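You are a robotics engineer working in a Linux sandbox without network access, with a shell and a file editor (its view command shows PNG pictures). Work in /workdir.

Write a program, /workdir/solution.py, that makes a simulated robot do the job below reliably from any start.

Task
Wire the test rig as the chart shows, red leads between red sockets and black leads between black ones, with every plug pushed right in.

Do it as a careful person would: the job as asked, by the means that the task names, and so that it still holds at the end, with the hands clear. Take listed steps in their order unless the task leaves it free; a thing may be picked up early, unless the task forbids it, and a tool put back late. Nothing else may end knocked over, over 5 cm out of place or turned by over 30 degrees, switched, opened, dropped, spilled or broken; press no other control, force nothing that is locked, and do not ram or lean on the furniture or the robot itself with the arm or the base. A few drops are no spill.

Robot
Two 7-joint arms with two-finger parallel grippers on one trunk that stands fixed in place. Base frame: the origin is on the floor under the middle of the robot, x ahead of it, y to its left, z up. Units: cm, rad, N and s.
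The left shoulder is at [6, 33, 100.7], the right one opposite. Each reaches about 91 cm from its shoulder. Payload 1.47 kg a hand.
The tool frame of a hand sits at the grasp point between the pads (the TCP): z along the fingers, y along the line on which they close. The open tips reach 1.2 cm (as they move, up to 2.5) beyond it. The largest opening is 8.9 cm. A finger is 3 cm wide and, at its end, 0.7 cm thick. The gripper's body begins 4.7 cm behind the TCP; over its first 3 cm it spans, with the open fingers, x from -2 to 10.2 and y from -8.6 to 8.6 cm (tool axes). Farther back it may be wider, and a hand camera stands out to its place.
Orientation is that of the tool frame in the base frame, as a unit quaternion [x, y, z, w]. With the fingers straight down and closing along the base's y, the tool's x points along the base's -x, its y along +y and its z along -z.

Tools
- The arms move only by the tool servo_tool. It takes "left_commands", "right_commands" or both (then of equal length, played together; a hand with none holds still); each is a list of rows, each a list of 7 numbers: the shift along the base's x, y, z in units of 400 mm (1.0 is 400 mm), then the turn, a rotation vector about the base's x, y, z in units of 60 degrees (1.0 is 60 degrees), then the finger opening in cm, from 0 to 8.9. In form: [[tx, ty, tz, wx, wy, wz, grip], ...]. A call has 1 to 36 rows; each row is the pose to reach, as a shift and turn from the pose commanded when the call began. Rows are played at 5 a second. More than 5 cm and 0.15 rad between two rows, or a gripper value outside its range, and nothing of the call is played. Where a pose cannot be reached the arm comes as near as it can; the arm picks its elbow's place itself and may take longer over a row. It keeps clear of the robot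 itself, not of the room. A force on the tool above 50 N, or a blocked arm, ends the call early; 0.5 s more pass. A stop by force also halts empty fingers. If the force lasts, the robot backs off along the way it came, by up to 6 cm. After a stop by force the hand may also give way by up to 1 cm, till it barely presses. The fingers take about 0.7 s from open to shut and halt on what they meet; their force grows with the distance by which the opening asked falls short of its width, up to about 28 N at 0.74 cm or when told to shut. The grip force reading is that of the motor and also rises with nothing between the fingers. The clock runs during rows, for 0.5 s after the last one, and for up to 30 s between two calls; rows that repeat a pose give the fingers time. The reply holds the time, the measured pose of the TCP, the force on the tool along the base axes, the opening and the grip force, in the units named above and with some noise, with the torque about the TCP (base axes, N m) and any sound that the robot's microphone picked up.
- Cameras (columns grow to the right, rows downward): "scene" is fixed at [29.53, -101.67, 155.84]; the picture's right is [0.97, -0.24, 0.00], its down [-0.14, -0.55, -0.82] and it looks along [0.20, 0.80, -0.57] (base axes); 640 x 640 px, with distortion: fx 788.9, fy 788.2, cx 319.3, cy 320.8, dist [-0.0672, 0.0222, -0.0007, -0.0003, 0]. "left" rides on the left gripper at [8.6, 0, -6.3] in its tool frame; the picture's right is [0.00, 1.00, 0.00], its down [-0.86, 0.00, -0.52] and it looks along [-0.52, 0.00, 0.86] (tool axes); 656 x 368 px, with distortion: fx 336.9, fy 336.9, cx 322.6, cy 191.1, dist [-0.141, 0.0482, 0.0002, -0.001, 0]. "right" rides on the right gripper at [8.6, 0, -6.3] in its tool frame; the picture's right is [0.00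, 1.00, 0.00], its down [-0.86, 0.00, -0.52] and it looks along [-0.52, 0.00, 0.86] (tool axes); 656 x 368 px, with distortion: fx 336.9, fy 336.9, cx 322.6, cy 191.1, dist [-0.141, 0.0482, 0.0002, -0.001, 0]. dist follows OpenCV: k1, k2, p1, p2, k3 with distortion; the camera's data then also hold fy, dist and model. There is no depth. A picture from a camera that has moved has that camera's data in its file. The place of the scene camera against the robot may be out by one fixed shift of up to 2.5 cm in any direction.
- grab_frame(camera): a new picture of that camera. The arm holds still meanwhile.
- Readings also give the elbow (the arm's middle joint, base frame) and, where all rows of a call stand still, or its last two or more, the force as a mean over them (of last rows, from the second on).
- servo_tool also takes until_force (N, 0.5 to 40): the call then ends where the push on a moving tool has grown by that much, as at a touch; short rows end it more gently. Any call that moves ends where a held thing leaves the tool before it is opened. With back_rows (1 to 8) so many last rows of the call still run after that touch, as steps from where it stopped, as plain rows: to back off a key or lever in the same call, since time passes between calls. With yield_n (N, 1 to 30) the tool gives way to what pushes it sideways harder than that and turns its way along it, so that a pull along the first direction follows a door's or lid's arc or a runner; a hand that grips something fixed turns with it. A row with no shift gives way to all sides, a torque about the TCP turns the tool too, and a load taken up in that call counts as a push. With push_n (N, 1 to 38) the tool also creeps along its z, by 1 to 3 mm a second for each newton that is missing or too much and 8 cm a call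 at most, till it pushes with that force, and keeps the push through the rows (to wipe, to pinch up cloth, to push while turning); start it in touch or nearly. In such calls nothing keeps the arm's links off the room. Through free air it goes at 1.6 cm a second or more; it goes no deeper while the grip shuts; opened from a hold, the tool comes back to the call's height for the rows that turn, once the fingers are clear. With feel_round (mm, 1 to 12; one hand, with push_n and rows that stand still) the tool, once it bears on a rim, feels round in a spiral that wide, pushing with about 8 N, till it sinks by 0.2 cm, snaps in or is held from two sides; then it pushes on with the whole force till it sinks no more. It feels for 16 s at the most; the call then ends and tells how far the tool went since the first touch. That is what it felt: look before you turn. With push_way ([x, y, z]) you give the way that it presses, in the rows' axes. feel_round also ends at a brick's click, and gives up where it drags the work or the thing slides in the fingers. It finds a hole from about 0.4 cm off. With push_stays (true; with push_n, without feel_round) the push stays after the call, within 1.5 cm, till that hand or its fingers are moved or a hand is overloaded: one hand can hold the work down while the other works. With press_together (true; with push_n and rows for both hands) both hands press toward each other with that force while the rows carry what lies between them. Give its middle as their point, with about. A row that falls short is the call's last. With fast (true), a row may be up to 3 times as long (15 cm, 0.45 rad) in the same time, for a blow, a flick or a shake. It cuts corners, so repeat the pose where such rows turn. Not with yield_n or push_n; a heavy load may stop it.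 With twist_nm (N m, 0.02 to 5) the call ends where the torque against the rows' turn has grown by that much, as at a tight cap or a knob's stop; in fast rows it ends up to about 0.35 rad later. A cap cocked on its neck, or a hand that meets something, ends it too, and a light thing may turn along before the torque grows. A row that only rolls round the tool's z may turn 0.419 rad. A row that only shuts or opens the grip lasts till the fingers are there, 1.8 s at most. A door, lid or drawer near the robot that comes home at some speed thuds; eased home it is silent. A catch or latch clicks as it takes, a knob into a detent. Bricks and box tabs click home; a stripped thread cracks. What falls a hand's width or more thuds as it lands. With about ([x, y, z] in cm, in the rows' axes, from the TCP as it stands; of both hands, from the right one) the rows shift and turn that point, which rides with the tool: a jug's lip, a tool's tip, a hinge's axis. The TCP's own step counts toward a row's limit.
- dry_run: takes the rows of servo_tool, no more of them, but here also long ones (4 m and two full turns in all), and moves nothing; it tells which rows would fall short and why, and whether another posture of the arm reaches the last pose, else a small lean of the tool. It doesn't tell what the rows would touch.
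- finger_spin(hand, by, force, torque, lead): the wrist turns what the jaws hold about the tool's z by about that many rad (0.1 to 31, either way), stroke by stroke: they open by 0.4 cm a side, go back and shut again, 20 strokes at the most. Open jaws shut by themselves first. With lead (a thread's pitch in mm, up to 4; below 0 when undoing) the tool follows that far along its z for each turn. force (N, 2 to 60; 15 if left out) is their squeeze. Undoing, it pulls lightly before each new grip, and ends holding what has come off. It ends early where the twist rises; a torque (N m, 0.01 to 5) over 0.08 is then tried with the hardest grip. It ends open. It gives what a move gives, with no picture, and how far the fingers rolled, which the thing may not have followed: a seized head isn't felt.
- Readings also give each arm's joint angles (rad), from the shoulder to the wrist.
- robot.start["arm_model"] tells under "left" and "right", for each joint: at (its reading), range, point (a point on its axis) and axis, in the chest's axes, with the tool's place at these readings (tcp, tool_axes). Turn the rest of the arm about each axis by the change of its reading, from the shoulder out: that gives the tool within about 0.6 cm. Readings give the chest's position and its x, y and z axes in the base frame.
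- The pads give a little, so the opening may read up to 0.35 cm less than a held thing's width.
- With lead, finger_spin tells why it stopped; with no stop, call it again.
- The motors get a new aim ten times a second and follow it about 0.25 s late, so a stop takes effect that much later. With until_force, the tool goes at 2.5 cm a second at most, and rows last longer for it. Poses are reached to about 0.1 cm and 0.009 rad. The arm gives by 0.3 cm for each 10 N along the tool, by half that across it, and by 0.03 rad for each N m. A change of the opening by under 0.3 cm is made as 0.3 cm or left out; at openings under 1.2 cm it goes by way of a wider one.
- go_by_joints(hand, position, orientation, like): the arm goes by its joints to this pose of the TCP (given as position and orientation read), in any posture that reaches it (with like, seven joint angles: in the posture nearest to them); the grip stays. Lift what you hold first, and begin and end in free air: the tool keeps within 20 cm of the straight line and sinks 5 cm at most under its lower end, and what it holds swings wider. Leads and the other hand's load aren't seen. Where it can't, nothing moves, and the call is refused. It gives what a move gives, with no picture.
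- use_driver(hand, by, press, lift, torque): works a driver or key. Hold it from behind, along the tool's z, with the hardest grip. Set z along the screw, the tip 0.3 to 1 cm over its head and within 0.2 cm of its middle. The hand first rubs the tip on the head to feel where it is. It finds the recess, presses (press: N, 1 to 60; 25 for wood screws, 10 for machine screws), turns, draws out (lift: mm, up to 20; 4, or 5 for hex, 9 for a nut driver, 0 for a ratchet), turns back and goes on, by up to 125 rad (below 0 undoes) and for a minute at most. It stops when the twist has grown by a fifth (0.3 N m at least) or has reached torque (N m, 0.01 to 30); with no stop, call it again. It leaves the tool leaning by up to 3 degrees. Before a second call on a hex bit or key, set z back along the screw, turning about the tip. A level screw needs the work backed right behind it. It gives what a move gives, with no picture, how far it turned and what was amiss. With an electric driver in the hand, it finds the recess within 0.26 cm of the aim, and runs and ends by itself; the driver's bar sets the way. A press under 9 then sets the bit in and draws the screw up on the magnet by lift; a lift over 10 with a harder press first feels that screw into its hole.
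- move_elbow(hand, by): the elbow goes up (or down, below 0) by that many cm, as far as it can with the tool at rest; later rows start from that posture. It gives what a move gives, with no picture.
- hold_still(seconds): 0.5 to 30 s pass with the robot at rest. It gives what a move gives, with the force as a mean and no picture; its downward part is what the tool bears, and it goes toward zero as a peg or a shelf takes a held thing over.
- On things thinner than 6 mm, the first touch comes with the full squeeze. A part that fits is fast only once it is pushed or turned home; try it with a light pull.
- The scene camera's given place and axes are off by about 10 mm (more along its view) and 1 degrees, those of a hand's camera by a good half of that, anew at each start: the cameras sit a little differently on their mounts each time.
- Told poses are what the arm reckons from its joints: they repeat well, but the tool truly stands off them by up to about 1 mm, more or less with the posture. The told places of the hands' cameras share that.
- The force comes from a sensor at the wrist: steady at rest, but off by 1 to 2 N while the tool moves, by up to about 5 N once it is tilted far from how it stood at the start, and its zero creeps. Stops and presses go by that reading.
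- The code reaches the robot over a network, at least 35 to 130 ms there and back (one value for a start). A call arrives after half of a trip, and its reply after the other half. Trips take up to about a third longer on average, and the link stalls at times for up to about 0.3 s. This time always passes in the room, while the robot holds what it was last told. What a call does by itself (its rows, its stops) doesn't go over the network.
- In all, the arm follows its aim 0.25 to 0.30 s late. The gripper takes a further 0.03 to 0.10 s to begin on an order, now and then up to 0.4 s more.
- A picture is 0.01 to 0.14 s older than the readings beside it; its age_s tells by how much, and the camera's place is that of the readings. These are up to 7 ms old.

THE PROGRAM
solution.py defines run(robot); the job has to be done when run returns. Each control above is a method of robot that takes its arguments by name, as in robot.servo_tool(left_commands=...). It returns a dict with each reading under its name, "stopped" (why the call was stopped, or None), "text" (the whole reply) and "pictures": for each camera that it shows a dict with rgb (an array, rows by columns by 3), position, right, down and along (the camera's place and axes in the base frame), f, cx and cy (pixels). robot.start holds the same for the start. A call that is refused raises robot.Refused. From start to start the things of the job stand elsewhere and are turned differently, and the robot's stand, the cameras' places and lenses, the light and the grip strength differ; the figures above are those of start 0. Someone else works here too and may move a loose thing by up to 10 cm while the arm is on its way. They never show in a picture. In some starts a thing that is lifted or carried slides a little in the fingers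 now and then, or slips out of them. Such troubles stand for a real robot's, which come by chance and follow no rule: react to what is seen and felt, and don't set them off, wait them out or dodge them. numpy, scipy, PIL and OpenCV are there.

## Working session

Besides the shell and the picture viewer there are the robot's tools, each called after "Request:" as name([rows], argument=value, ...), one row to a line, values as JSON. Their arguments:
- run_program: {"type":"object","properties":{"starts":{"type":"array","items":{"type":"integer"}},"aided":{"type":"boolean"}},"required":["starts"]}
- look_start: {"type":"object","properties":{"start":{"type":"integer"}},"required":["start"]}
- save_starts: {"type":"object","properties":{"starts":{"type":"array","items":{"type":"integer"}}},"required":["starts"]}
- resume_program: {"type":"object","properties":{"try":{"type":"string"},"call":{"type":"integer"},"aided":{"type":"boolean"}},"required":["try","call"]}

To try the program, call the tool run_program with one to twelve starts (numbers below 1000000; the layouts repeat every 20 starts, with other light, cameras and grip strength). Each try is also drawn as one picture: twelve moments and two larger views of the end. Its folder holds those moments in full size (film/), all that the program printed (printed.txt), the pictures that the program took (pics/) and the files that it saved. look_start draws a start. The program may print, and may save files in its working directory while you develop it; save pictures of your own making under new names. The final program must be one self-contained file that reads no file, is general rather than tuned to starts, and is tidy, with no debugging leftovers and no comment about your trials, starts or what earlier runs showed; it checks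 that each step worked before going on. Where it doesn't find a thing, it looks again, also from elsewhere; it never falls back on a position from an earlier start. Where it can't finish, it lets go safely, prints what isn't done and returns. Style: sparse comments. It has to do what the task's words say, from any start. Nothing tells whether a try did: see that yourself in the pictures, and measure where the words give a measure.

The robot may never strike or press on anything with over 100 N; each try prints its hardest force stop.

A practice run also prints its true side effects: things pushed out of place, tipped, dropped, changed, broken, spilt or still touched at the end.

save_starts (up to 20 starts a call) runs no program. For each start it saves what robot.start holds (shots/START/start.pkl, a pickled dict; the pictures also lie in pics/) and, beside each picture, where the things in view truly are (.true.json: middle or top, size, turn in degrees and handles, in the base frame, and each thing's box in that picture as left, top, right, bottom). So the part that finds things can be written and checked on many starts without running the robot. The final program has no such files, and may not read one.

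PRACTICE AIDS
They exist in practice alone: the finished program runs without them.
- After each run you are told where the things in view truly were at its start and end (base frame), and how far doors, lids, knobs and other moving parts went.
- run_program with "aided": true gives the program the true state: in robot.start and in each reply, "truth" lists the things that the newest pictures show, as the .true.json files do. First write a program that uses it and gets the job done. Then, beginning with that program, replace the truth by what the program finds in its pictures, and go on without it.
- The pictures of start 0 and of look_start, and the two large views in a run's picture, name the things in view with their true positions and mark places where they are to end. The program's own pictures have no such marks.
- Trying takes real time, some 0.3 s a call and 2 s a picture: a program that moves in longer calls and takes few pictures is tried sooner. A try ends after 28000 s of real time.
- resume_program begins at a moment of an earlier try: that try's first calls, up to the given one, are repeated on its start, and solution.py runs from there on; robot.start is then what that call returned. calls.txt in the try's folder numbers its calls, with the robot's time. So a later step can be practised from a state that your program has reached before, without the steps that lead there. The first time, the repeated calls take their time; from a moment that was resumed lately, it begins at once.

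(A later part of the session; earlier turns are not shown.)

```bash
cd /workdir; ls; ls runs/005_start2; cat runs/005_start2/log.txt | cut -c1-260 | head -220
```

```text
dev
pics
runs
shots
solution.py
src
start0
v
calls.txt
film
film.png
log.txt
pics
printed.txt
solution.py
state.pkl
  #1 servo left n2  t2.4 real3 p[41.97, 19.32, 106.7] F[-0.3, -0.2, -0.1] w8.88 q[ 0.56 -0.33 -0.17  2.08 -0.05  1.38 -2.73]   
  #2 servo right n2  t3.4 real4 p[44.88, -11.2, 106.65] F[0.1, 0.0, -0.1] w8.88 q[ 0.58 -0.12 -0.06  1.88 -0.01  1.37 -2.62]   
  #3 go_by left n0  t5.2 real5 p[35.44, 29.47, 113.5] F[-0.2, -0.3, -0.1] w8.88 q[-0.01 -0.6   0.05  2.1   0.09  1.62 -1.98] dq 0.03  
  #4 go_by left n0  t6.8 real7 p[27.96, 32.03, 115.71] F[0.0, 0.2, -0.1] w8.88 q[-0.58 -0.86  0.29  2.12  0.23  1.85 -1.22] dq 0.07  
  #5 go_by right n0  t8.7 real8 p[46.21, -7.04, 102.03] F[-0.2, 0.1, 0.1] w8.88 q[ 0.62 -0.23 -0.1   2.24  0.22  0.81 -1.78] dq 0.03  
  #6 go_by right n0  t10.4 real9 p[46.82, -9.49, 98.61] F[-0.4, -0.1, 0.1] w8.88 q[ 0.72 -0.35 -0.2   2.6   0.41  0.25 -0.91] dq 0.01  
  #7 look right
  #8 servo right n4  t12.7 real11 p[59.81, -9.42, 100.09] F[0.0, -0.1, -0.4] w8.88 q[ 0.61  0.31 -0.41  1.65  0.63  1.19 -0.97]   
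  #9 look right
  #10 servo right n5  t15.1 real13 p[59.89, -29.39, 99.95] F[-0.3, -0.1, -0.1] w8.88 q[ 0.32  0.28 -0.51  1.67  0.6   1.37 -1.3 ]   
  #11 look right
  #12 servo right n4  t16.7 real14 p[46.74, -29.41, 98.66] F[-0.2, 0.2, 0.2] w8.88 q[ 0.39 -0.55 -0.46  2.65  0.47  0.57 -1.47]   
  #13 look right
  #14 servo right n8  t19.1 real17 p[30.0, -46.89, 115.78] F[-0.3, -0.1, 0.1] w8.88 q[-0.03 -0.66 -0.29  2.03 -0.17  1.75 -1.2 ]   
  #15 servo left n8  t21.5 real18 p[46.81, 15.45, 98.62] F[-1.8, -2.8, 0.0] w8.88 q[-0.36 -0.53  0.66  2.58  1.14  0.66 -1.57]   
  #16 look left
  #17 servo left n9  t24.0 real20 p[58.02, 12.0, 100.55] F[-0.7, -0.8, 0.1] w8.88 q[-1.52 -0.53  1.7   1.81  0.54  1.08  0.02]   
  #18 look left
  #19 servo left n5  t25.7 real22 p[57.97, 30.01, 100.57] F[-0.8, -1.2, 0.3] w8.88 q[-1.54 -0.34  1.46  2.    0.43  0.98 -0.26]   
  #20 look left
  #21 go_by left n0  t27.7 real24 p[59.39, 24.1, 115.73] F[-3.3, -1.7, 1.0] w8.88 q[-0.96 -0.64  1.03  2.18  0.23  0.47  0.51] dq 0.00  
  #22 go_by left n0  t29.4 real25 p[46.73, 26.51, 98.59] F[-2.2, 0.0, 0.8] w8.88 q[-0.67 -0.73  1.    2.56  0.02  0.67  1.34] dq 0.01  
  #23 look left
SURVEY 0.018709919300600064 49.02974034180095 74.00378357460163 [ 0.47  0.21 -0.09  0.   -0.    0.  ] [ 0.08 -0.33 -0.29 -0.    0.    0.01]
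PLAN ('HIGH', 'black') [ 57.47 -16.84  74.59] [-0.18  0.98  0.  ] right cost 2.88 6.000000000000001 0 3.0 yaw -0.36547867207727275 0 [-0.81  0.81  1.31  1.86 -0.76  1.12  2.16] 0.2725098133087158
  #24 servo left n7  t40.8 real39 p[28.04, 32.0, 115.75] F[-0.1, 0.2, 0.1] w8.88 q[-0.32 -0.81  0.18  2.13  0.13  1.82  0.73]   
  #25 go_by right n0  t43.3 real41 p[46.22, -37.26, 108.96] F[0.2, -0.1, -0.3] w8.88 q[-0.22 -0.23  0.2   1.93 -0.15  1.47 -0.42] dq 0.00  
  #26 go_by right n0  t45.0 real42 p[55.47, -21.34, 96.91] F[0.0, -0.1, -0.2] w8.88 q[-0.4   0.2   0.68  1.83 -0.14  1.2   0.36] dq 0.01  
  #27 go_by right n0  t48.4 real43 p[57.59, -17.42, 87.74] F[0.0, 0.1, -0.3] w8.88 q[-0.78  0.74  1.25  1.87 -0.69  1.08  2.11] dq 0.07  
  #28 servo right n1  t49.6 real44 p[57.6, -17.41, 87.73] F[-0.2, 0.0, -0.2] w2.96 q[-0.78  0.74  1.25  1.87 -0.68  1.08  2.11]   
  #29 look right
  #30 servo right n3  t50.8 real45 p[57.57, -17.45, 81.66] F[0.0, -0.4, -0.1] w2.96 q[-0.72  0.82  1.15  1.91 -0.79  0.97  2.16]   
  #31 look right
refit [ 57.51 -16.78  74.68] [-0.18  0.98 -0.01] 0.9318778181918135
  #32 servo right n2  t52.9 real48 p[57.55, -17.48, 77.83] F[0.0, -0.2, 0.2] w2.96 q[-0.67  0.87  1.06  1.92 -0.84  0.9   2.18]  stopped in row 2 (right hand): the force on the tool passed its limit at 50 N (the readings are from after the stop); the commanded
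  #33 servo right n6 {'until_force': 2.5} t53.9 real48 p[57.59, -17.47, 77.83] F[0.1, -0.1, -0.2] w2.96 q[-0.67  0.86  1.06  1.92 -0.84  0.89  2.18]  stopped in row 2 (right hand): the force on the tool changed by as much as was asked; the commanded pose now l
touch 1.0632270404425053
  #34 servo right n1  t54.7 real49 p[57.57, -17.45, 77.93] F[0.1, 0.0, -0.2] w2.96 q[-0.67  0.86  1.06  1.92 -0.84  0.9   2.18]   
  #35 servo right n1  t55.9 real50 p[57.57, -17.45, 77.93] F[0.2, 0.1, -0.1] w0.0 q[-0.67  0.86  1.06  1.92 -0.84  0.9   2.18]   
  #36 look right
  #37 servo right n31  t62.8 real54 p[61.78, -2.96, 88.87] F[-0.2, -0.3, 0.0] w0.0 q[ 0.28  0.73  0.65  1.94 -2.07  1.58  2.45]   
  #38 look right
  #39 servo right n2  t63.9 real55 p[61.88, -3.03, 85.47] F[-0.2, -0.3, 0.3] w0.0 q[ 0.29  0.82  0.63  1.91 -2.11  1.61  2.49]   
  #40 look right
  #41 look scene
  seen ('HIGH', 'red') [0.08 0.1  0.  ]
  seen ('WOOFER', 'red') [0.09 0.13 0.  ]
  seen ('WOOFER', 'black') [0.08 0.13 0.  ]
  seen ('TWEETER', 'red') [0.09 0.03 0.  ]
  #42 servo right n1  t65.0 real57 p[61.83, -3.02, 83.9] F[-0.3, -0.2, 0.3] w0.0 q[ 0.31  0.86  0.62  1.9  -2.13  1.63  2.51]   
  #43 servo right n13 {'until_force': 4} t68.2 real59 p[61.85, -3.01, 81.59] F[-0.5, -0.3, 0.3] w0.0 q[ 0.33  0.92  0.59  1.87 -2.15  1.64  2.54]   
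first [-0.04 -0.01 -1.87]
  #44 look right
  #45 servo right n6 {'push_n': 25, 'push_way': [0, 0, -1], 'feel_round': 4} t85.4 real71 p[61.93, -2.69, 81.47] F[-0.6, 12.4, 8.1] w0.0 q[ 0.33  0.91  0.58  1.88 -2.17  1.62  2.56]   
pushed [ 0.04  0.31 -1.99] None ['time: 85.4', 'the right tool went since the first touch: [0.04, 0.28, 0.01]', 'stops so far: 1, the hardest at 50 N']
  #46 look right
  #47 hold_ right n0 {'seconds': 0.5} t86.5 real72 p[61.93, -2.69, 81.47] F[-0.6, 12.3, 8.1] w0.0 q[ 0.33  0.91  0.58  1.88 -2.17  1.62  2.56]   
rest [ 0.04  0.31 -1.99] [-0.6, 12.3, 8.1]
  #48 servo right n1  t88.3 real73 p[61.95, -2.72, 81.51] F[-0.2, 0.2, 1.3] w2.27 q[ 0.34  0.91  0.57  1.88 -2.17  1.62  2.57]   
open [ 0.06  0.28 -1.95]
  #49 servo right n2 {'until_force': 5} t89.5 real74 p[61.52, -2.78, 81.48] F[-1.0, 0.1, 3.3] w2.27 q[ 0.35  0.91  0.57  1.88 -2.15  1.63  2.55]  stopped in row 1 (right hand): the force on the tool changed by as much as was asked; the commanded pose now lies 
  #50 look right
  #51 servo right n5  t91.2 real75 p[58.06, -2.29, 94.83] F[-0.1, -0.5, 0.2] w2.27 q[ 0.28  0.54  0.71  2.04 -1.94  1.56  2.41]   
  #52 servo right n1  t92.6 real76 p[58.05, -2.22, 94.89] F[-0.2, 0.0, 0.2] w8.88 q[ 0.28  0.54  0.71  2.04 -1.94  1.56  2.41]   
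  #53 look scene
  #54 servo right n6  t94.5 real78 p[44.04, -15.24, 96.57] F[-0.2, -0.2, 0.5] w8.88 q[ 0.06 -0.43  0.61  2.6  -0.8   0.66  1.93]   
  #55 look right
  #56 servo right n5  t96.2 real79 p[54.16, -9.15, 97.73] F[0.0, -0.1, 0.5] w8.88 q[ 0.15  0.39  0.68  1.66 -0.83  1.5   1.54]   
  #57 look right
  #58 servo right n5  t97.9 real81 p[54.23, -21.76, 98.97] F[0.2, 0.0, -0.2] w8.88 q[-0.28 -0.12  0.52  2.17 -0.04  0.83  0.88]   
  #59 look right
found [(array([ 53.38, -17.55,  74.53]), array([-0.18,  0.98, -0.01]), 0.8880987577903429), (array([ 57.51, -16.82,  74.55]), array([-0.18,  0.98, -0.  ]), 0.8684122084710804)] was [ 53.34 -17.55  74.58]
PLAN ('TWEETER', 'black') [ 53.38 -17.55  74.53] [-0.18  0.98 -0.01] right cost 1.69 12.000000000000002 0 3.0 yaw -0.4297711172405706 0 [ 1.34  0.51 -1.24  2.04  0.78  1.09  1.09] 0.2617919445037842
  #60 go_by right n0  t100.7 real84 p[64.28, -22.89, 101.22] F[-0.1, -0.1, 0.0] w8.88 q[ 0.64  0.09 -0.52  2.    0.38  0.6   0.95] dq 0.04  
  #61 go_by right n0  t102.2 real85 p[53.44, -18.22, 87.78] F[0.0, 0.0, 0.0] w8.88 q[ 1.33  0.48 -1.22  2.05  0.76  1.06  1.1 ] dq 0.03  
  #62 servo right n1  t103.4 real85 p[53.5, -18.2, 87.82] F[0.2, 0.2, -0.1] w2.96 q[ 1.32  0.48 -1.22  2.04  0.76  1.07  1.1 ]   
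  #63 look right
  #64 servo right n3  t104.6 real87 p[53.53, -18.3, 81.66] F[-0.2, -0.3, 0.1] w2.96 q[ 1.2   0.58 -1.06  2.07  0.89  0.98  1.01]   
  #65 look right
refit [ 53.4  -17.46  74.67] [-0.17  0.99  0.  ] 0.9296632252252791
  #66 servo right n2  t106.4 real89 p[53.62, -18.45, 77.91] F[0.5, -0.2, -0.1] w2.96 q[ 1.13  0.66 -0.98  2.06  0.99  0.95  0.94]   
  #67 servo right n6 {'until_force': 2.5} t108.4 real90 p[53.61, -18.35, 76.79] F[-0.1, -0.3, 0.3] w2.96 q[ 1.11  0.68 -0.96  2.06  1.02  0.93  0.92]  stopped in row 6 (right hand): the force on the tool changed by as much as was asked; the commanded pose now 
touch -0.0906632540437412
  #68 servo right n1  t109.1 real90 p[53.62, -18.37, 76.89] F[-0.1, -0.1, -0.1] w2.96 q[ 1.12  0.68 -0.96  2.06  1.01  0.93  0.92]   
  #69 servo right n1  t110.3 real91 p[53.62, -18.37, 76.91] F[0.1, -0.2, 0.5] w1.27 q[ 1.12  0.68 -0.96  2.06  1.01  0.93  0.92]   
  #70 look right
  #71 servo right n33  t117.5 real100 p[62.72, -31.56, 90.77] F[-0.3, 0.0, 0.2] w1.27 q[ 1.43  1.23 -1.2   2.48  0.43 -0.61  1.  ]   
  #72 look right
  #73 servo right n2  t118.6 real102 p[62.71, -31.65, 87.66] F[-0.2, -0.1, 0.0] w1.27 q[ 1.4   1.32 -1.13  2.45  0.5  -0.64  1.04]   
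  #74 look right
  #75 look scene
  #76 servo right n1  t119.5 real105 p[62.74, -31.62, 86.14] F[-0.1, 0.0, 0.4] w1.27 q[ 1.39  1.36 -1.1   2.43  0.53 -0.64  1.05]   
  #77 servo right n13 {'until_force': 4} t121.1 real107 p[62.73, -31.55, 85.71] F[0.0, 0.3, 0.3] w1.27 q[ 1.38  1.36 -1.09  2.43  0.54 -0.64  1.06]  stopped in row 5 (right hand): the force on the tool changed by as much as was asked; the commanded pose now li
first [-0.01  0.04  0.06]
  #78 look right
  #79 servo right n6 {'push_n': 25, 'push_way': [0, 0, -1], 'feel_round': 4} t125.0 real113 p[62.71, -31.52, 83.92] F[1.2, 0.4, 1.1] w1.23 q[ 1.39  1.5  -1.04  2.38  0.68 -0.65  1.08]  stopped in row 6 (right hand): it sank and bears again, or is held from two
pushed [-0.03  0.07 -1.73] stopped in row 6 (right hand): it sank and bears again, or is held from two sides; the commanded pose is now the measured one ['time: 125.0', 'the right tool went since the first touch: [-0.03, -0.01, -1.35]', 'heard: snap', 'stops s
  #80 look right
  #81 hold_ right n0 {'seconds': 0.5} t126.1 real114 p[62.71, -31.52, 83.92] F[0.4, -0.3, 0.6] w1.23 q[ 1.39  1.5  -1.04  2.38  0.68 -0.65  1.08]   
rest [-0.03  0.07 -1.73] [0.4, -0.3, 0.6]
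  #82 servo right n1  t127.0 real115 p[62.7, -31.52, 83.91] F[-0.1, -0.2, 0.3] w2.31 q[ 1.39  1.5  -1.04  2.38  0.68 -0.65  1.08]   
open [-0.04  0.07 -1.74]
  #83 servo right n2 {'until_force': 5} t129.4 real116 p[58.58, -29.7, 84.19] F[-0.1, -0.2, 0.2] w2.31 q[ 1.54  1.47 -1.    2.5   0.77 -0.62  1.06]   
  #84 look right
  #85 servo right n5  t131.1 real118 p[54.98, -28.0, 98.1] F[0.1, -0.5, 0.4] w2.31 q[ 1.86  1.14 -1.38  2.72  0.63 -0.49  0.83]   
  #86 servo right n1  t132.4 real118 p[55.01, -27.98, 98.13] F[-0.2, -0.1, 0.0] w8.88 q[ 1.86  1.14 -1.38  2.72  0.63 -0.49  0.83]   
  #87 look scene
  #88 servo right n6  t134.4 real120 p[56.88, -15.82, 96.34] F[-0.2, -0.2, -0.1] w8.88 q[ 2.09  0.38 -1.69  2.52  0.15 -0.08  0.38]   
  #89 look right
  #90 servo right n5  t136.1 real121 p[67.1, -9.38, 98.35] F[0.3, 0.0, 0.2] w8.88 q[ 1.18  0.7  -0.98  1.44  0.2   1.03  0.26]   
  #91 look right
  #92 servo right n5  t138.3 real123 p[67.06, -22.18, 98.39] F[-0.2, 0.1, 0.1] w8.88 q[ 0.82  0.33 -0.79  1.81  0.68  0.8  -0.26]   
  #93 look right
PLAN ('HIGH', 'red') [ 47.81 -20.67  74.79] [0.3  0.95 0.06] right cost 0.89 12.000000000000002 0 3.0 yaw -0.36547867207727275 0 [ 0.79 -0.11 -0.62  2.45  0.29  0.67  1.82] 0.23124337196350098
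  #94 go_by right n0  t141.7 real125 p[47.36, -22.2, 87.92] F[0.0, 0.0, -0.1] w8.88 q[ 0.83 -0.11 -0.66  2.45  0.28  0.67  1.83] dq 0.05  
  #95 servo right n1  t143.0 real126 p[47.37, -22.2, 87.92] F[0.2, 0.0, -0.2] w2.96 q[ 0.84 -0.11 -0.66  2.45  0.28  0.67  1.83]   
  #96 look right
  #97 servo right n2  t144.1 real127 p[47.41, -21.94, 81.93] F[-0.2, -0.1, -0.7] w2.96 q[ 0.85  0.08 -0.65  2.48  0.57  0.54  1.59]   
  #98 look right
refit [ 47.83 -20.64  74.75] [ 0.28  0.96 -0.  ] 0.9221100144987351
  #99 servo right n2  t145.7 real129 p[47.5, -21.5, 77.92] F[0.2, -0.1, 0.1] w2.96 q[ 0.84  0.23 -0.59  2.44  0.69  0.49  1.53]   
  #100 servo right n6 {'until_force': 2.5} t147.7 real130 p[47.49, -21.48, 76.76] F[0.1, 0.1, 0.4] w2.96 q[ 0.82  0.27 -0.56  2.44  0.75  0.47  1.48]  stopped in row 6 (right hand): the force on the tool changed by as much as was asked; the commanded pose now 
touch -0.12052153574921134
  #101 servo right n1  t148.5 real130 p[47.5, -21.49, 76.86] F[0.2, -0.2, -0.1] w2.96 q[ 0.82  0.27 -0.56  2.44  0.74  0.47  1.49]   
  #102 servo right n1  t149.7 real131 p[47.49, -21.48, 76.9] F[-0.3, 0.3, 0.9] w1.27 q[ 0.82  0.27 -0.56  2.44  0.74  0.47  1.49]   
  #103 look right
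  #104 servo right n35  t157.3 real141 p[63.12, -0.04, 88.86] F[-0.5, 0.2, 0.2] w1.27 q[ 1.32  0.76 -0.63  1.79 -1.46  0.86  2.44]   
  #105 look right
  #106 servo right n2  t158.3 real143 p[63.16, 0.05, 85.76] F[-0.2, 0.1, 0.1] w1.27 q[ 1.3   0.83 -0.61  1.76 -1.46  0.85  2.49]   
  #107 look right
  #108 look scene
  seen ('HIGH', 'red') [0.1  0.07 0.  ]
  seen ('WOOFER', 'red') [0.1  0.08 0.  ]
  seen ('WOOFER', 'black') [0.1  0.08 0.  ]
  #109 servo right n1  t159.3 real146 p[63.14, -0.0, 84.22] F[-0.3, 0.0, 0.1] w1.27 q[ 1.3   0.87 -0.6   1.75 -1.46  0.85  2.52]   
  #110 servo right n13 {'until_force': 4} t161.5 real149 p[63.12, 0.13, 83.25] F[1.1, 1.6, 0.9] w1.27 q[ 1.29  0.89 -0.6   1.74 -1.47  0.85  2.55]  stopped in row 8 (right hand): the force on the tool changed by as much as was asked; the commanded pose now lie
first [ 0.01  0.13 -0.46]
  #111 look right
  #112 servo right n6 {'push_n': 25, 'push_way': [0, 0, -1], 'feel_round': 4} t165.0 real155 p[63.27, 0.1, 81.75] F[2.9, 1.6, -1.6] w1.27 q[ 1.3   0.98 -0.59  1.68 -1.44  0.93  2.57]  stopped in row 6 (right hand): it sank and bears again, or is held from two 
pushed [ 0.16  0.1  -1.96] stopped in row 6 (right hand): it sank and bears again, or is held from two sides; the commanded pose is now the measured one ['time: 165.0', 'the right tool went since the first touch: [0.11, -0.02, -1.42]', 'heard: snap', 'stops so
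  #113 look right
  #114 hold_ right n0 {'seconds': 0.5} t166.1 real157 p[63.28, 0.09, 81.75] F[3.5, 1.7, -0.6] w1.27 q[ 1.3   0.98 -0.59  1.68 -1.44  0.93  2.57]   
rest [ 0.17  0.09 -1.96] [3.5, 1.7, -0.6]
  #115 servo right n1  t167.5 real158 p[63.28, 0.07, 81.74] F[-0.1, -0.1, 0.4] w2.24 q[ 1.3   0.98 -0.59  1.68 -1.44  0.93  2.57]   
open [ 0.17  0.07 -1.97]
  #116 servo right n2 {'until_force': 5} t169.9 real159 p[58.93, 1.83, 82.13] F[-0.1, 0.1, 0.1] w2.24 q[ 1.38  0.93 -0.56  1.75 -1.4   1.    2.57]   
  #117 look right
  #118 servo right n5  t171.5 real160 p[55.18, 3.19, 96.1] F[-0.2, -0.6, 0.2] w2.24 q[ 1.5   0.56 -0.59  1.89 -1.4   1.12  2.35]   
  #119 servo right n1  t172.7 real161 p[55.24, 3.2, 96.12] F[0.0, -0.2, 0.1] w8.84 q[ 1.5   0.56 -0.59  1.89 -1.4   1.12  2.35]   
  #120 look scene
  #121 servo right n8  t175.0 real163 p[33.7, -16.38, 96.66] F[0.1, -0.3, -0.1] w8.84 q[ 1.59 -0.74 -0.46  2.75 -1.13  1.41  2.32]   
  #122 look right
  #123 servo right n5  t176.7 real164 p[43.97, -10.24, 97.83] F[0.2, -0.7, 0.1] w8.84 q[ 1.69  0.08 -0.88  2.02 -0.55  1.35  1.51]   
  #124 look right
  #125 servo right n5  t178.6 real166 p[43.98, -22.96, 99.02] F[0.1, 0.2, -0.4] w8.84 q[ 1.43 -0.81 -0.9   2.42 -0.84  1.2   1.55]   
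  #126 look right
found [(array([ 44.37, -15.8 ,  74.98]), array([-0.95, -0.27, -0.18]), 0.986619060063318), (array([58.46, 12.18, 74.83]), array([-0.07,  1.  ,  0.03]), 0.8076351857519698), (array([54.32, 12.03, 74.78]), array([-0.07,  1.  ,  0.03]), 0.7968378889244997)] was [
PLAN ('TWEETER', 'red') [ 44.37 -15.8   74.98] [-0.95 -0.27 -0.18] left cost 0.73 12.000000000000002 0 3.0 yaw -0.4297711172405706 0 [ 0.31  0.76  0.86  1.47 -0.57  1.19  1.52] 0.10765719413757324
  #127 servo right n9  t181.9 real169 p[29.85, -46.86, 115.79] F[0.5, -0.9, 0.2] w8.84 q[ 1.01 -1.09 -0.61  1.97 -0.62  2.07  1.26]   
  #128 go_by left n0  t184.3 real170 p[46.96, 16.05, 105.92] F[0.0, 0.6, -0.1] w8.88 q[-0.02 -0.03  0.53  1.8  -0.22  1.5   1.13] dq 0.02  
  #129 go_by left n0  t186.0 real171 p[42.8, -16.22, 88.03] F[-0.5, -0.2, -0.6] w8.88 q[ 0.34  0.74  0.81  1.47 -0.53  1.18  1.5 ] dq 0.05  
  #130 servo left n1  t187.9 real172 p[42.89, -16.19, 88.11] F[0.1, 0.1, -0.6] w2.96 q[ 0.34  0.74  0.81  1.47 -0.53  1.18  1.5 ]   
  #131 look left
  #132 servo left n2  t189.1 real173 p[43.9, -15.97, 82.31] F[0.1, 0.3, -0.6] w2.96 q[ 0.35  0.81  0.75  1.51 -0.57  1.06  1.5 ]   
  #133 look left
refit [ 44.44 -15.75  75.04] [-0.95 -0.27 -0.15] 0.9654071552310798
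  #134 servo left n2  t190.5 real174 p[44.7, -15.69, 78.4] F[0.0, 0.0, -0.7] w2.96 q[ 0.36  0.88  0.71  1.51 -0.6   0.99  1.5 ]   
  #135 servo left n6 {'until_force': 2.5} t192.3 real176 p[44.87, -15.69, 77.1] F[0.0, -0.1, 0.0] w2.96 q[ 0.36  0.91  0.72  1.5  -0.63  0.98  1.51]   
touch -0.23702780348758762
  #136 servo left n1  t193.1 real177 p[44.97, -15.75, 77.31] F[-0.2, -0.1, 0.0] w2.96 q[ 0.36  0.91  0.72  1.5  -0.63  0.98  1.51]   
  #137 servo left n1  t194.2 real178 p[44.92, -15.73, 77.3] F[-0.2, 0.2, -0.4] w1.23 q[ 0.36  0.91  0.72  1.5  -0.63  0.98  1.51]   
  #138 look left
  #139 servo left n30  t201.1 real190 p[63.22, -28.26, 90.92] F[-3.9, -4.6, 0.4] w1.23 q[ 0.75  0.99  0.21  1.16 -2.25  0.6   2.25]   
  #140 look left
  #141 servo left n2  t202.2 real192 p[63.24, -28.23, 87.83] F[-3.6, -4.6, 0.5] w1.23 q[ 0.76  1.04  0.21  1.14 -2.3   0.62  2.31]   
  #142 look left
  #143 look scene
  seen ('TWEETER', 'red') [0.05 0.08 0.  ]
  #144 servo left n1  t203.3 real195 p[63.29, -28.24, 86.45] F[-3.7, -4.3, 0.5] w1.23 q[ 0.76  1.07  0.21  1.12 -2.32  0.63  2.33]   
  #145 servo left n13 {'until_force': 4} t205.3 real198 p[63.31, -28.26, 85.7] F[-3.7, -4.5, 0.7] w1.23 q[ 0.76  1.09  0.21  1.12 -2.33  0.64  2.34]  stopped in row 7 (left hand): the force on the tool changed by as much as was asked; the commanded pose now li
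first [ 0.08 -0.02 -0.09]
  #146 look left
  #147 servo left n6 {'push_n': 25, 'push_way': [0, 0, -1], 'feel_round': 4} t208.8 real205 p[63.16, -28.17, 83.98] F[-2.9, -5.4, 1.4] w1.2 q[ 0.79  1.13  0.19  1.12 -2.41  0.74  2.44]  stopped in row 6 (left hand): it sank and bears again, or is held from two
pushed [-0.07  0.07 -1.81] stopped in row 6 (left hand): it sank and bears again, or is held from two sides; the commanded pose is now the measured one ['time: 208.8', 'the left tool went since the first touch: [-0.1, 0.06, -1.62]', 'heard: snap', 'stops so fa
  #148 look left
  #149 hold_ right n0 {'seconds': 0.5} t209.9 real207 p[29.87, -46.87, 115.75] F[-0.1, 0.1, -0.1] w8.84 q[ 1.01 -1.08 -0.61  1.97 -0.62  2.07  1.26]   
rest [-0.07  0.07 -1.81] [-3.1, -5.1, 1.3]
  #150 servo left n1  t210.8 real208 p[63.15, -28.17, 83.95] F[-3.8, -4.6, 0.7] w2.31 q[ 0.79  1.13  0.19  1.12 -2.41  0.73  2.44]   
open [-0.08  0.07 -1.84]
  #151 servo left n2 {'until_force': 5} t213.3 real209 p[59.09, -26.35, 84.21] F[-3.8, -4.5, 1.0] w2.31 q[ 0.81  0.98  0.19  1.4  -2.43  0.84  2.53]   
  #152 look left
  #153 servo left n5  t215.1 real211 p[55.4, -24.6, 98.27] F[-3.8, -4.8, 1.1] w2.31 q[ 0.79  0.6   0.23  1.64 -2.27  0.77  2.38]   
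  #154 servo left n1  t216.5 real211 p[55.38, -24.63, 98.22] F[-3.7, -4.8, 0.6] w8.88 q[ 0.79  0.6   0.23  1.64 -2.27  0.77  2.38]   
  #155 look scene
  #156 servo left n6  t218.6 real213 p[57.64, -13.4, 96.55] F[-2.1, -3.1, 0.3] w8.88 q[ 0.45  0.42  0.31  1.79 -1.12  0.34  0.98]   
  #157 look left
  #158 servo left n5  t220.4 real215 p[67.77, -7.19, 97.68] F[-1.0, -1.8, -0.2] w8.88 q[-0.11  0.77  0.87  1.44 -0.31  0.61  0.13]   
  #159 look left
```

```bash
cd /workdir; wc -l src/*.py dev/*.py; cat src/10_geometry.py src/20_kinematics.py src/30_camera.py
```

```text
   86 src/10_geometry.py
   89 src/20_kinematics.py
   73 src/30_camera.py
  100 src/40_sockets.py
   90 src/50_world.py
  212 src/55_leads.py
  168 src/60_arm.py
  137 src/70_plan.py
   49 src/80_job.py
   40 dev/base.py
   25 dev/devwrap.py
   25 dev/e1.py
    4 dev/e2.py
   81 dev/e3.py
   34 dev/geo.py
   41 dev/kin.py
   37 dev/off.py
   17 dev/sheet.py
 1308 total
import itertools

import cv2
import numpy as np
from scipy import ndimage
from scipy.optimize import least_squares
from scipy.spatial import cKDTree
from scipy.spatial.transform import Rotation

HANDS = ("left", "right")
COLOURS = ("red", "black")
PORTS = ("OUT", "IN", "LOW", "HIGH", "WOOFER", "TWEETER")
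CHART = (("OUT", "IN"), ("LOW", "WOOFER"), ("HIGH", "TWEETER"))

BARREL_R, BARREL_L, PIN_L, SLEEVE_L = 0.65, 2.8, 1.6, 1.1
SOCKET_R, PAIR_GAP = 0.9, 3.4
FINGER_TIP, FINGER_HALF = 2.52, 1.5

UP = np.array([0.0, 0.0, 1.0])
CAMERA_PLACE = np.array([8.6, 0.0, -6.3])
CAMERA_AXES = np.array([[0.0, -0.8557, -0.5175], [1.0, 0.0, 0.0], [0.0, -0.5175, 0.8557]])


# ---------------------------------------------------------------- geometry

def norm(v):
    return np.linalg.norm(v, axis=-1)


def unit(v):
    v = np.asarray(v, float)
    return v / np.maximum(norm(v), 1e-9)[..., None]


def heading(yaw):
    return np.array([np.cos(yaw), np.sin(yaw), 0.0])


def turn(rotvec):
    return Rotation.from_rotvec(rotvec).as_matrix()


def turn_between(R0, R1):
    """The rotation vector that takes R0 to R1."""
    M = R1 @ np.swapaxes(R0, -1, -2)
    sine = 0.5 * np.stack([M[..., 2, 1] - M[..., 1, 2], M[..., 0, 2] - M[..., 2, 0], M[..., 1, 0] - M[..., 0, 1]], -1)
    angle = np.arctan2(norm(sine), 0.5 * (np.trace(M, axis1=-2, axis2=-1) - 1))
    if np.any(angle > 3.1):
        return Rotation.from_matrix(M).as_rotvec()
    return sine / np.sinc(angle / np.pi)[..., None]


def frame(z, x):
    z = unit(z)
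    x = unit(x - z * np.dot(x, z))
    return np.column_stack([x, np.cross(z, x), z])


def across(axis):
    """Two unit vectors square to each axis."""
    helper = np.where(np.abs(axis[..., 2:]) < 0.9, UP, np.array([1.0, 0.0, 0.0]))
    u = unit(np.cross(axis, helper))
    return u, np.cross(axis, u)


def box_distance(points, low, high):
    d = np.maximum(np.asarray(low) - points, points - np.asarray(high))
    return norm(np.maximum(d, 0)) + np.minimum(d.max(-1), 0)


def segment_distance(points, a, b):
    t = np.clip((points - a) @ (b - a) / max(np.dot(b - a, b - a), 1e-9), 0, 1)
    return norm(points - a - t[..., None] * (b - a))


def interpolate(poses, step=3.0, turn_step=0.1):
    """Evenly spaced poses along a chain of (position, rotation), without the first."""
    out = []
    for (p0, R0), (p1, R1) in zip(poses[:-1], poses[1:]):
        w = turn_between(R0, R1)
        n = int(max(1, np.ceil(norm(p1 - p0) / step), np.ceil(norm(w) / turn_step)))
        f = np.arange(1, n + 1)[:, None] / n
        out += zip(p0 + f * (p1 - p0), turn(f * w) @ R0)
    return out


# ---------------------------------------------------------------- arm model

HAND_BALLS = np.array(
    [[0, 0, -15, 4.6], [0, 2, -11, 3.6], [0, -2, -11, 3.6], [0, 0, -7, 2.6],
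     [0, 3.4, -7, 2.6], [0, -3.4, -7, 2.6], [-4.2, 1, -9.3, 2.0], [-4.2, -1, -9.3, 2.0],
     [-4.2, 0, -11.3, 2.2], [8.6, 0, -6.3, 1.9], [6.2, 0, -9, 1.0],
     [0, 3.6, -3.8, 1.5], [0, -3.6, -3.8, 1.5], [0, 2.4, -2.2, 1.5], [0, -2.4, -2.2, 1.5]]
    + [[x, y, z, 0.4] for x in (-1.1, 1.1) for y in (-1.6, 1.6) for z in (-0.8, 0.7, 2.1)], float)
ARM_RADII = np.array([6.5, 6.5, 5.5, 5.5, 5.5, 5.0, 5.0, 5.0, 4.8, 4.4, 4.4, 4.4, 4.4, 4.4])
BALL_RADII = np.r_[ARM_RADII, HAND_BALLS[:, 3]]


class Kinematics:
    def __init__(self, model, chest):
        self.at = np.array(model["at"])
        self.low, self.high = np.array(model["range"]).T
        self.points = np.array(model["point"]) + chest
        self.axes = unit(model["axis"])
        self.tcp = np.array(model["tcp"]) + chest
        self.tool = frame(np.array(model["tool_axes"][2]), np.array(model["tool_axes"][0]))
        self.skew = np.array([np.cross(np.eye(3), a) for a in self.axes])
        self.shoulder = self.points[0]
        self.sense = np.sign(self.axes[0, 2])

    def forward(self, Q):
        Q = np.atleast_2d(Q) - self.at
        R, t = np.tile(np.eye(3), (len(Q), 1, 1)), np.zeros((len(Q), 3))
        points, axes = np.empty((len(Q), 7, 3)), np.empty((len(Q), 7, 3))
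        for i, K in enumerate(self.skew):
            points[:, i], axes[:, i] = R @ self.points[i] + t, R @ self.axes[i]
            angle = Q[:, i, None, None]
            R = R @ (np.eye(3) + np.sin(angle) * K + (1 - np.cos(angle)) * (K @ K))
            t = points[:, i] - R @ self.points[i]
        return R @ self.tcp + t, R @ self.tool, points, axes

    def step(self, Q, p, R, damping=1e-5):
        """The least joint motion toward a pose, as the controller makes it, and the pose error."""
        p0, R0, points, axes = self.forward(Q)
        J = np.concatenate([np.cross(axes, p0[:, None] - points) / 50, axes], 2)
        error = np.c_[(p - p0) / 50, turn_between(R0, R)]
        normal = np.swapaxes(J, 1, 2) @ J + damping * np.eye(6)
        return (J @ np.linalg.solve(normal, error[..., None]))[..., 0], norm(error)

    def solve(self, seeds, p, R, margin=0.2):
        """Postures that reach the pose, one from each seed, and which of them succeeded."""
        Q = np.array(seeds, float)
        for i in range(45):
            dq, error = self.step(Q, p, R, 1e-2 if i < 12 else 1e-4)
            dq *= np.minimum(1, 0.4 / np.maximum(np.abs(dq).max(1), 1e-9))[:, None]
            Q = np.clip(Q + dq, self.low + margin, self.high - margin)
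        return Q, error < 1e-3

    def follow(self, Q, positions, rotations):
        """Joint paths for tool paths, indexed by step and then by candidate."""
        path, ok = [], np.ones(len(Q), bool)
        for p, R in zip(positions, rotations):
            before = Q
            for _ in range(3):
                dq, error = self.step(Q, p, R)
                Q = Q + np.clip(dq, -0.3, 0.3)
            ok &= (error < 5e-3) & (np.abs(Q - before).max(1) < 0.4)
            path.append(Q)
        return np.array(path), ok

    def margin(self, Q):
        """Room to the joint limits and to a stretched elbow."""
        return np.minimum(np.minimum(Q - self.low, self.high - Q).min(-1), Q[..., 3] - 0.6)

    def seeds(self, p):
        yaw = np.arctan2(p[1] - self.shoulder[1], p[0] - self.shoulder[0])
        wrists = [(0, 0.8, 0), (0, 0.8, 2), (0, 0.8, -2), (0, -0.8, 0), (2, 1, -2), (-2, 1, 2)]
        mirror = np.array([self.sense, 1, self.sense, 1, self.sense, 1, self.sense])
        return mirror * np.array([[yaw + swing, lean, -0.8 * swing, 2.0, *wrist] for wrist in wrists
                                  for swing, lean in ((0, 0.3), (0.7, 0.7), (-0.7, 0.7), (1.3, 0.5), (-1.3, 0.5))])

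    def balls(self, Q):
        """Centres of the spheres (BALL_RADII) that wrap the arm and the hand."""
        p, R, points, axes = self.forward(Q)
        upper, elbow, wrist = points[:, 2], points[:, 3], points[:, 4]
        fore, neck = axes[:, 4] * self.sense, p - 24.7 * R[:, :, 2]
        arm = [0.5 * (upper + self.shoulder), 0.8 * upper + 0.2 * self.shoulder,
               elbow + 7.5 * axes[:, 3], elbow - 3 * axes[:, 3],
               wrist - 28 * fore + 5 * axes[:, 3], wrist - 26 * fore, wrist - 20 * fore, wrist - 14 * fore,
               wrist - 7 * fore, wrist, wrist + 4 * axes[:, 5], wrist - 4 * axes[:, 5],
               neck, neck + 5 * R[:, :, 2]]
        hand = p[:, None] + HAND_BALLS[:, :3] @ np.swapaxes(R, 1, 2)
        return np.concatenate([np.stack(arm, 1), hand], 1)


# ---------------------------------------------------------------- pictures

class View:
    """One picture. `mount` is the camera's correction (shift, turn), shared by all its pictures."""

    def __init__(self, picture, mount, hand, opening):
        self.rgb = np.ascontiguousarray(picture["rgb"])
        self.told_p = np.array(picture["position"], float)
        self.told_R = frame(np.array(picture["along"], float), np.array(picture["right"], float))
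        self.focal = np.array([picture["f"], picture.get("fy", picture["f"])], float)
        self.centre = np.array([picture["cx"], picture["cy"]], float)
        self.dist = np.array(picture.get("dist", np.zeros(5)), float)
        self.mount, self.hand, self.opening = mount, hand, opening
        self.place(mount)

    def place(self, mount):
        self.p = self.told_p + self.told_R @ mount[:3]
        self.R = self.told_R @ turn(mount[3:])

    def project(self, points):
        """Pixels and depths; points out of the lens's field land far outside the picture."""
        c = (points - self.p) @ self.R
        depth = np.maximum(c[..., 2], 1e-3)
        x, y = c[..., 0] / depth, c[..., 1] / depth
        r2 = x * x + y * y
        k1, k2, p1, p2, k3 = self.dist
        gain = 1 + r2 * (k1 + r2 * (k2 + r2 * k3))
        uv = np.stack([x * gain + 2 * p1 * x * y + p2 * (r2 + 2 * x * x),
                       y * gain + p1 * (r2 + 2 * y * y) + 2 * p2 * x * y], -1) * self.focal + self.centre
        return np.where((r2 < 2.5)[..., None], uv, -999.0), depth

    def rays(self, uv):
        K = np.array([[self.focal[0], 0, self.centre[0]], [0, self.focal[1], self.centre[1]], [0, 0, 1]])
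        xy = cv2.undistortPointsIter(np.asarray(uv, float).reshape(-1, 1, 2), K, self.dist, None, None,
                                     (cv2.TERM_CRITERIA_COUNT, 20, 0)).reshape(-1, 2)
        return unit(np.c_[xy, np.ones(len(xy))] @ self.R.T)

    def at_height(self, uv, z):
        rays = self.rays(uv)
        return self.p + rays * ((z - self.p[2]) / rays[:, 2:])

    def inside(self, uv, border=2):
        h, w = self.rgb.shape[:2]
        return (uv > border).all(-1) & (uv[..., 0] < w - 1 - border) & (uv[..., 1] < h - 1 - border)

    def sample(self, image, points):
        return lookup(image, self.project(points)[0])


def lookup(image, uv):
    """Bilinear samples of an image; zero outside it."""
    flat = uv.reshape(-1, 2).astype(np.float32)
    width = 1024
    padded = np.zeros((-(-max(len(flat), 1) // width) * width, 2), np.float32)
    padded[:len(flat)] = flat
    out = cv2.remap(image, padded.reshape(-1, width, 2), None, cv2.INTER_LINEAR)
    return out.reshape((-1,) + image.shape[2:])[:len(flat)].reshape(uv.shape[:-1] + image.shape[2:])


def level_grid(x0, x1, y0, y1, z, cell):
    x, y = np.meshgrid(np.arange(x0, x1, cell), np.arange(y0, y1, cell), indexing="ij")
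    return np.stack([x, y, np.full(x.shape, float(z))], -1)


def triangulate(origins, rays):
    M = np.eye(3) - rays[:, :, None] * rays[:, None, :]
    return np.linalg.solve(M.sum(0) + 1e-9 * np.eye(3), (M @ origins[..., None]).sum(0)[:, 0])


def redness(rgb):
    return (rgb[..., 0] - np.maximum(rgb[..., 1], rgb[..., 2])) / (rgb[..., 0] + rgb[..., 1] + 12)
```

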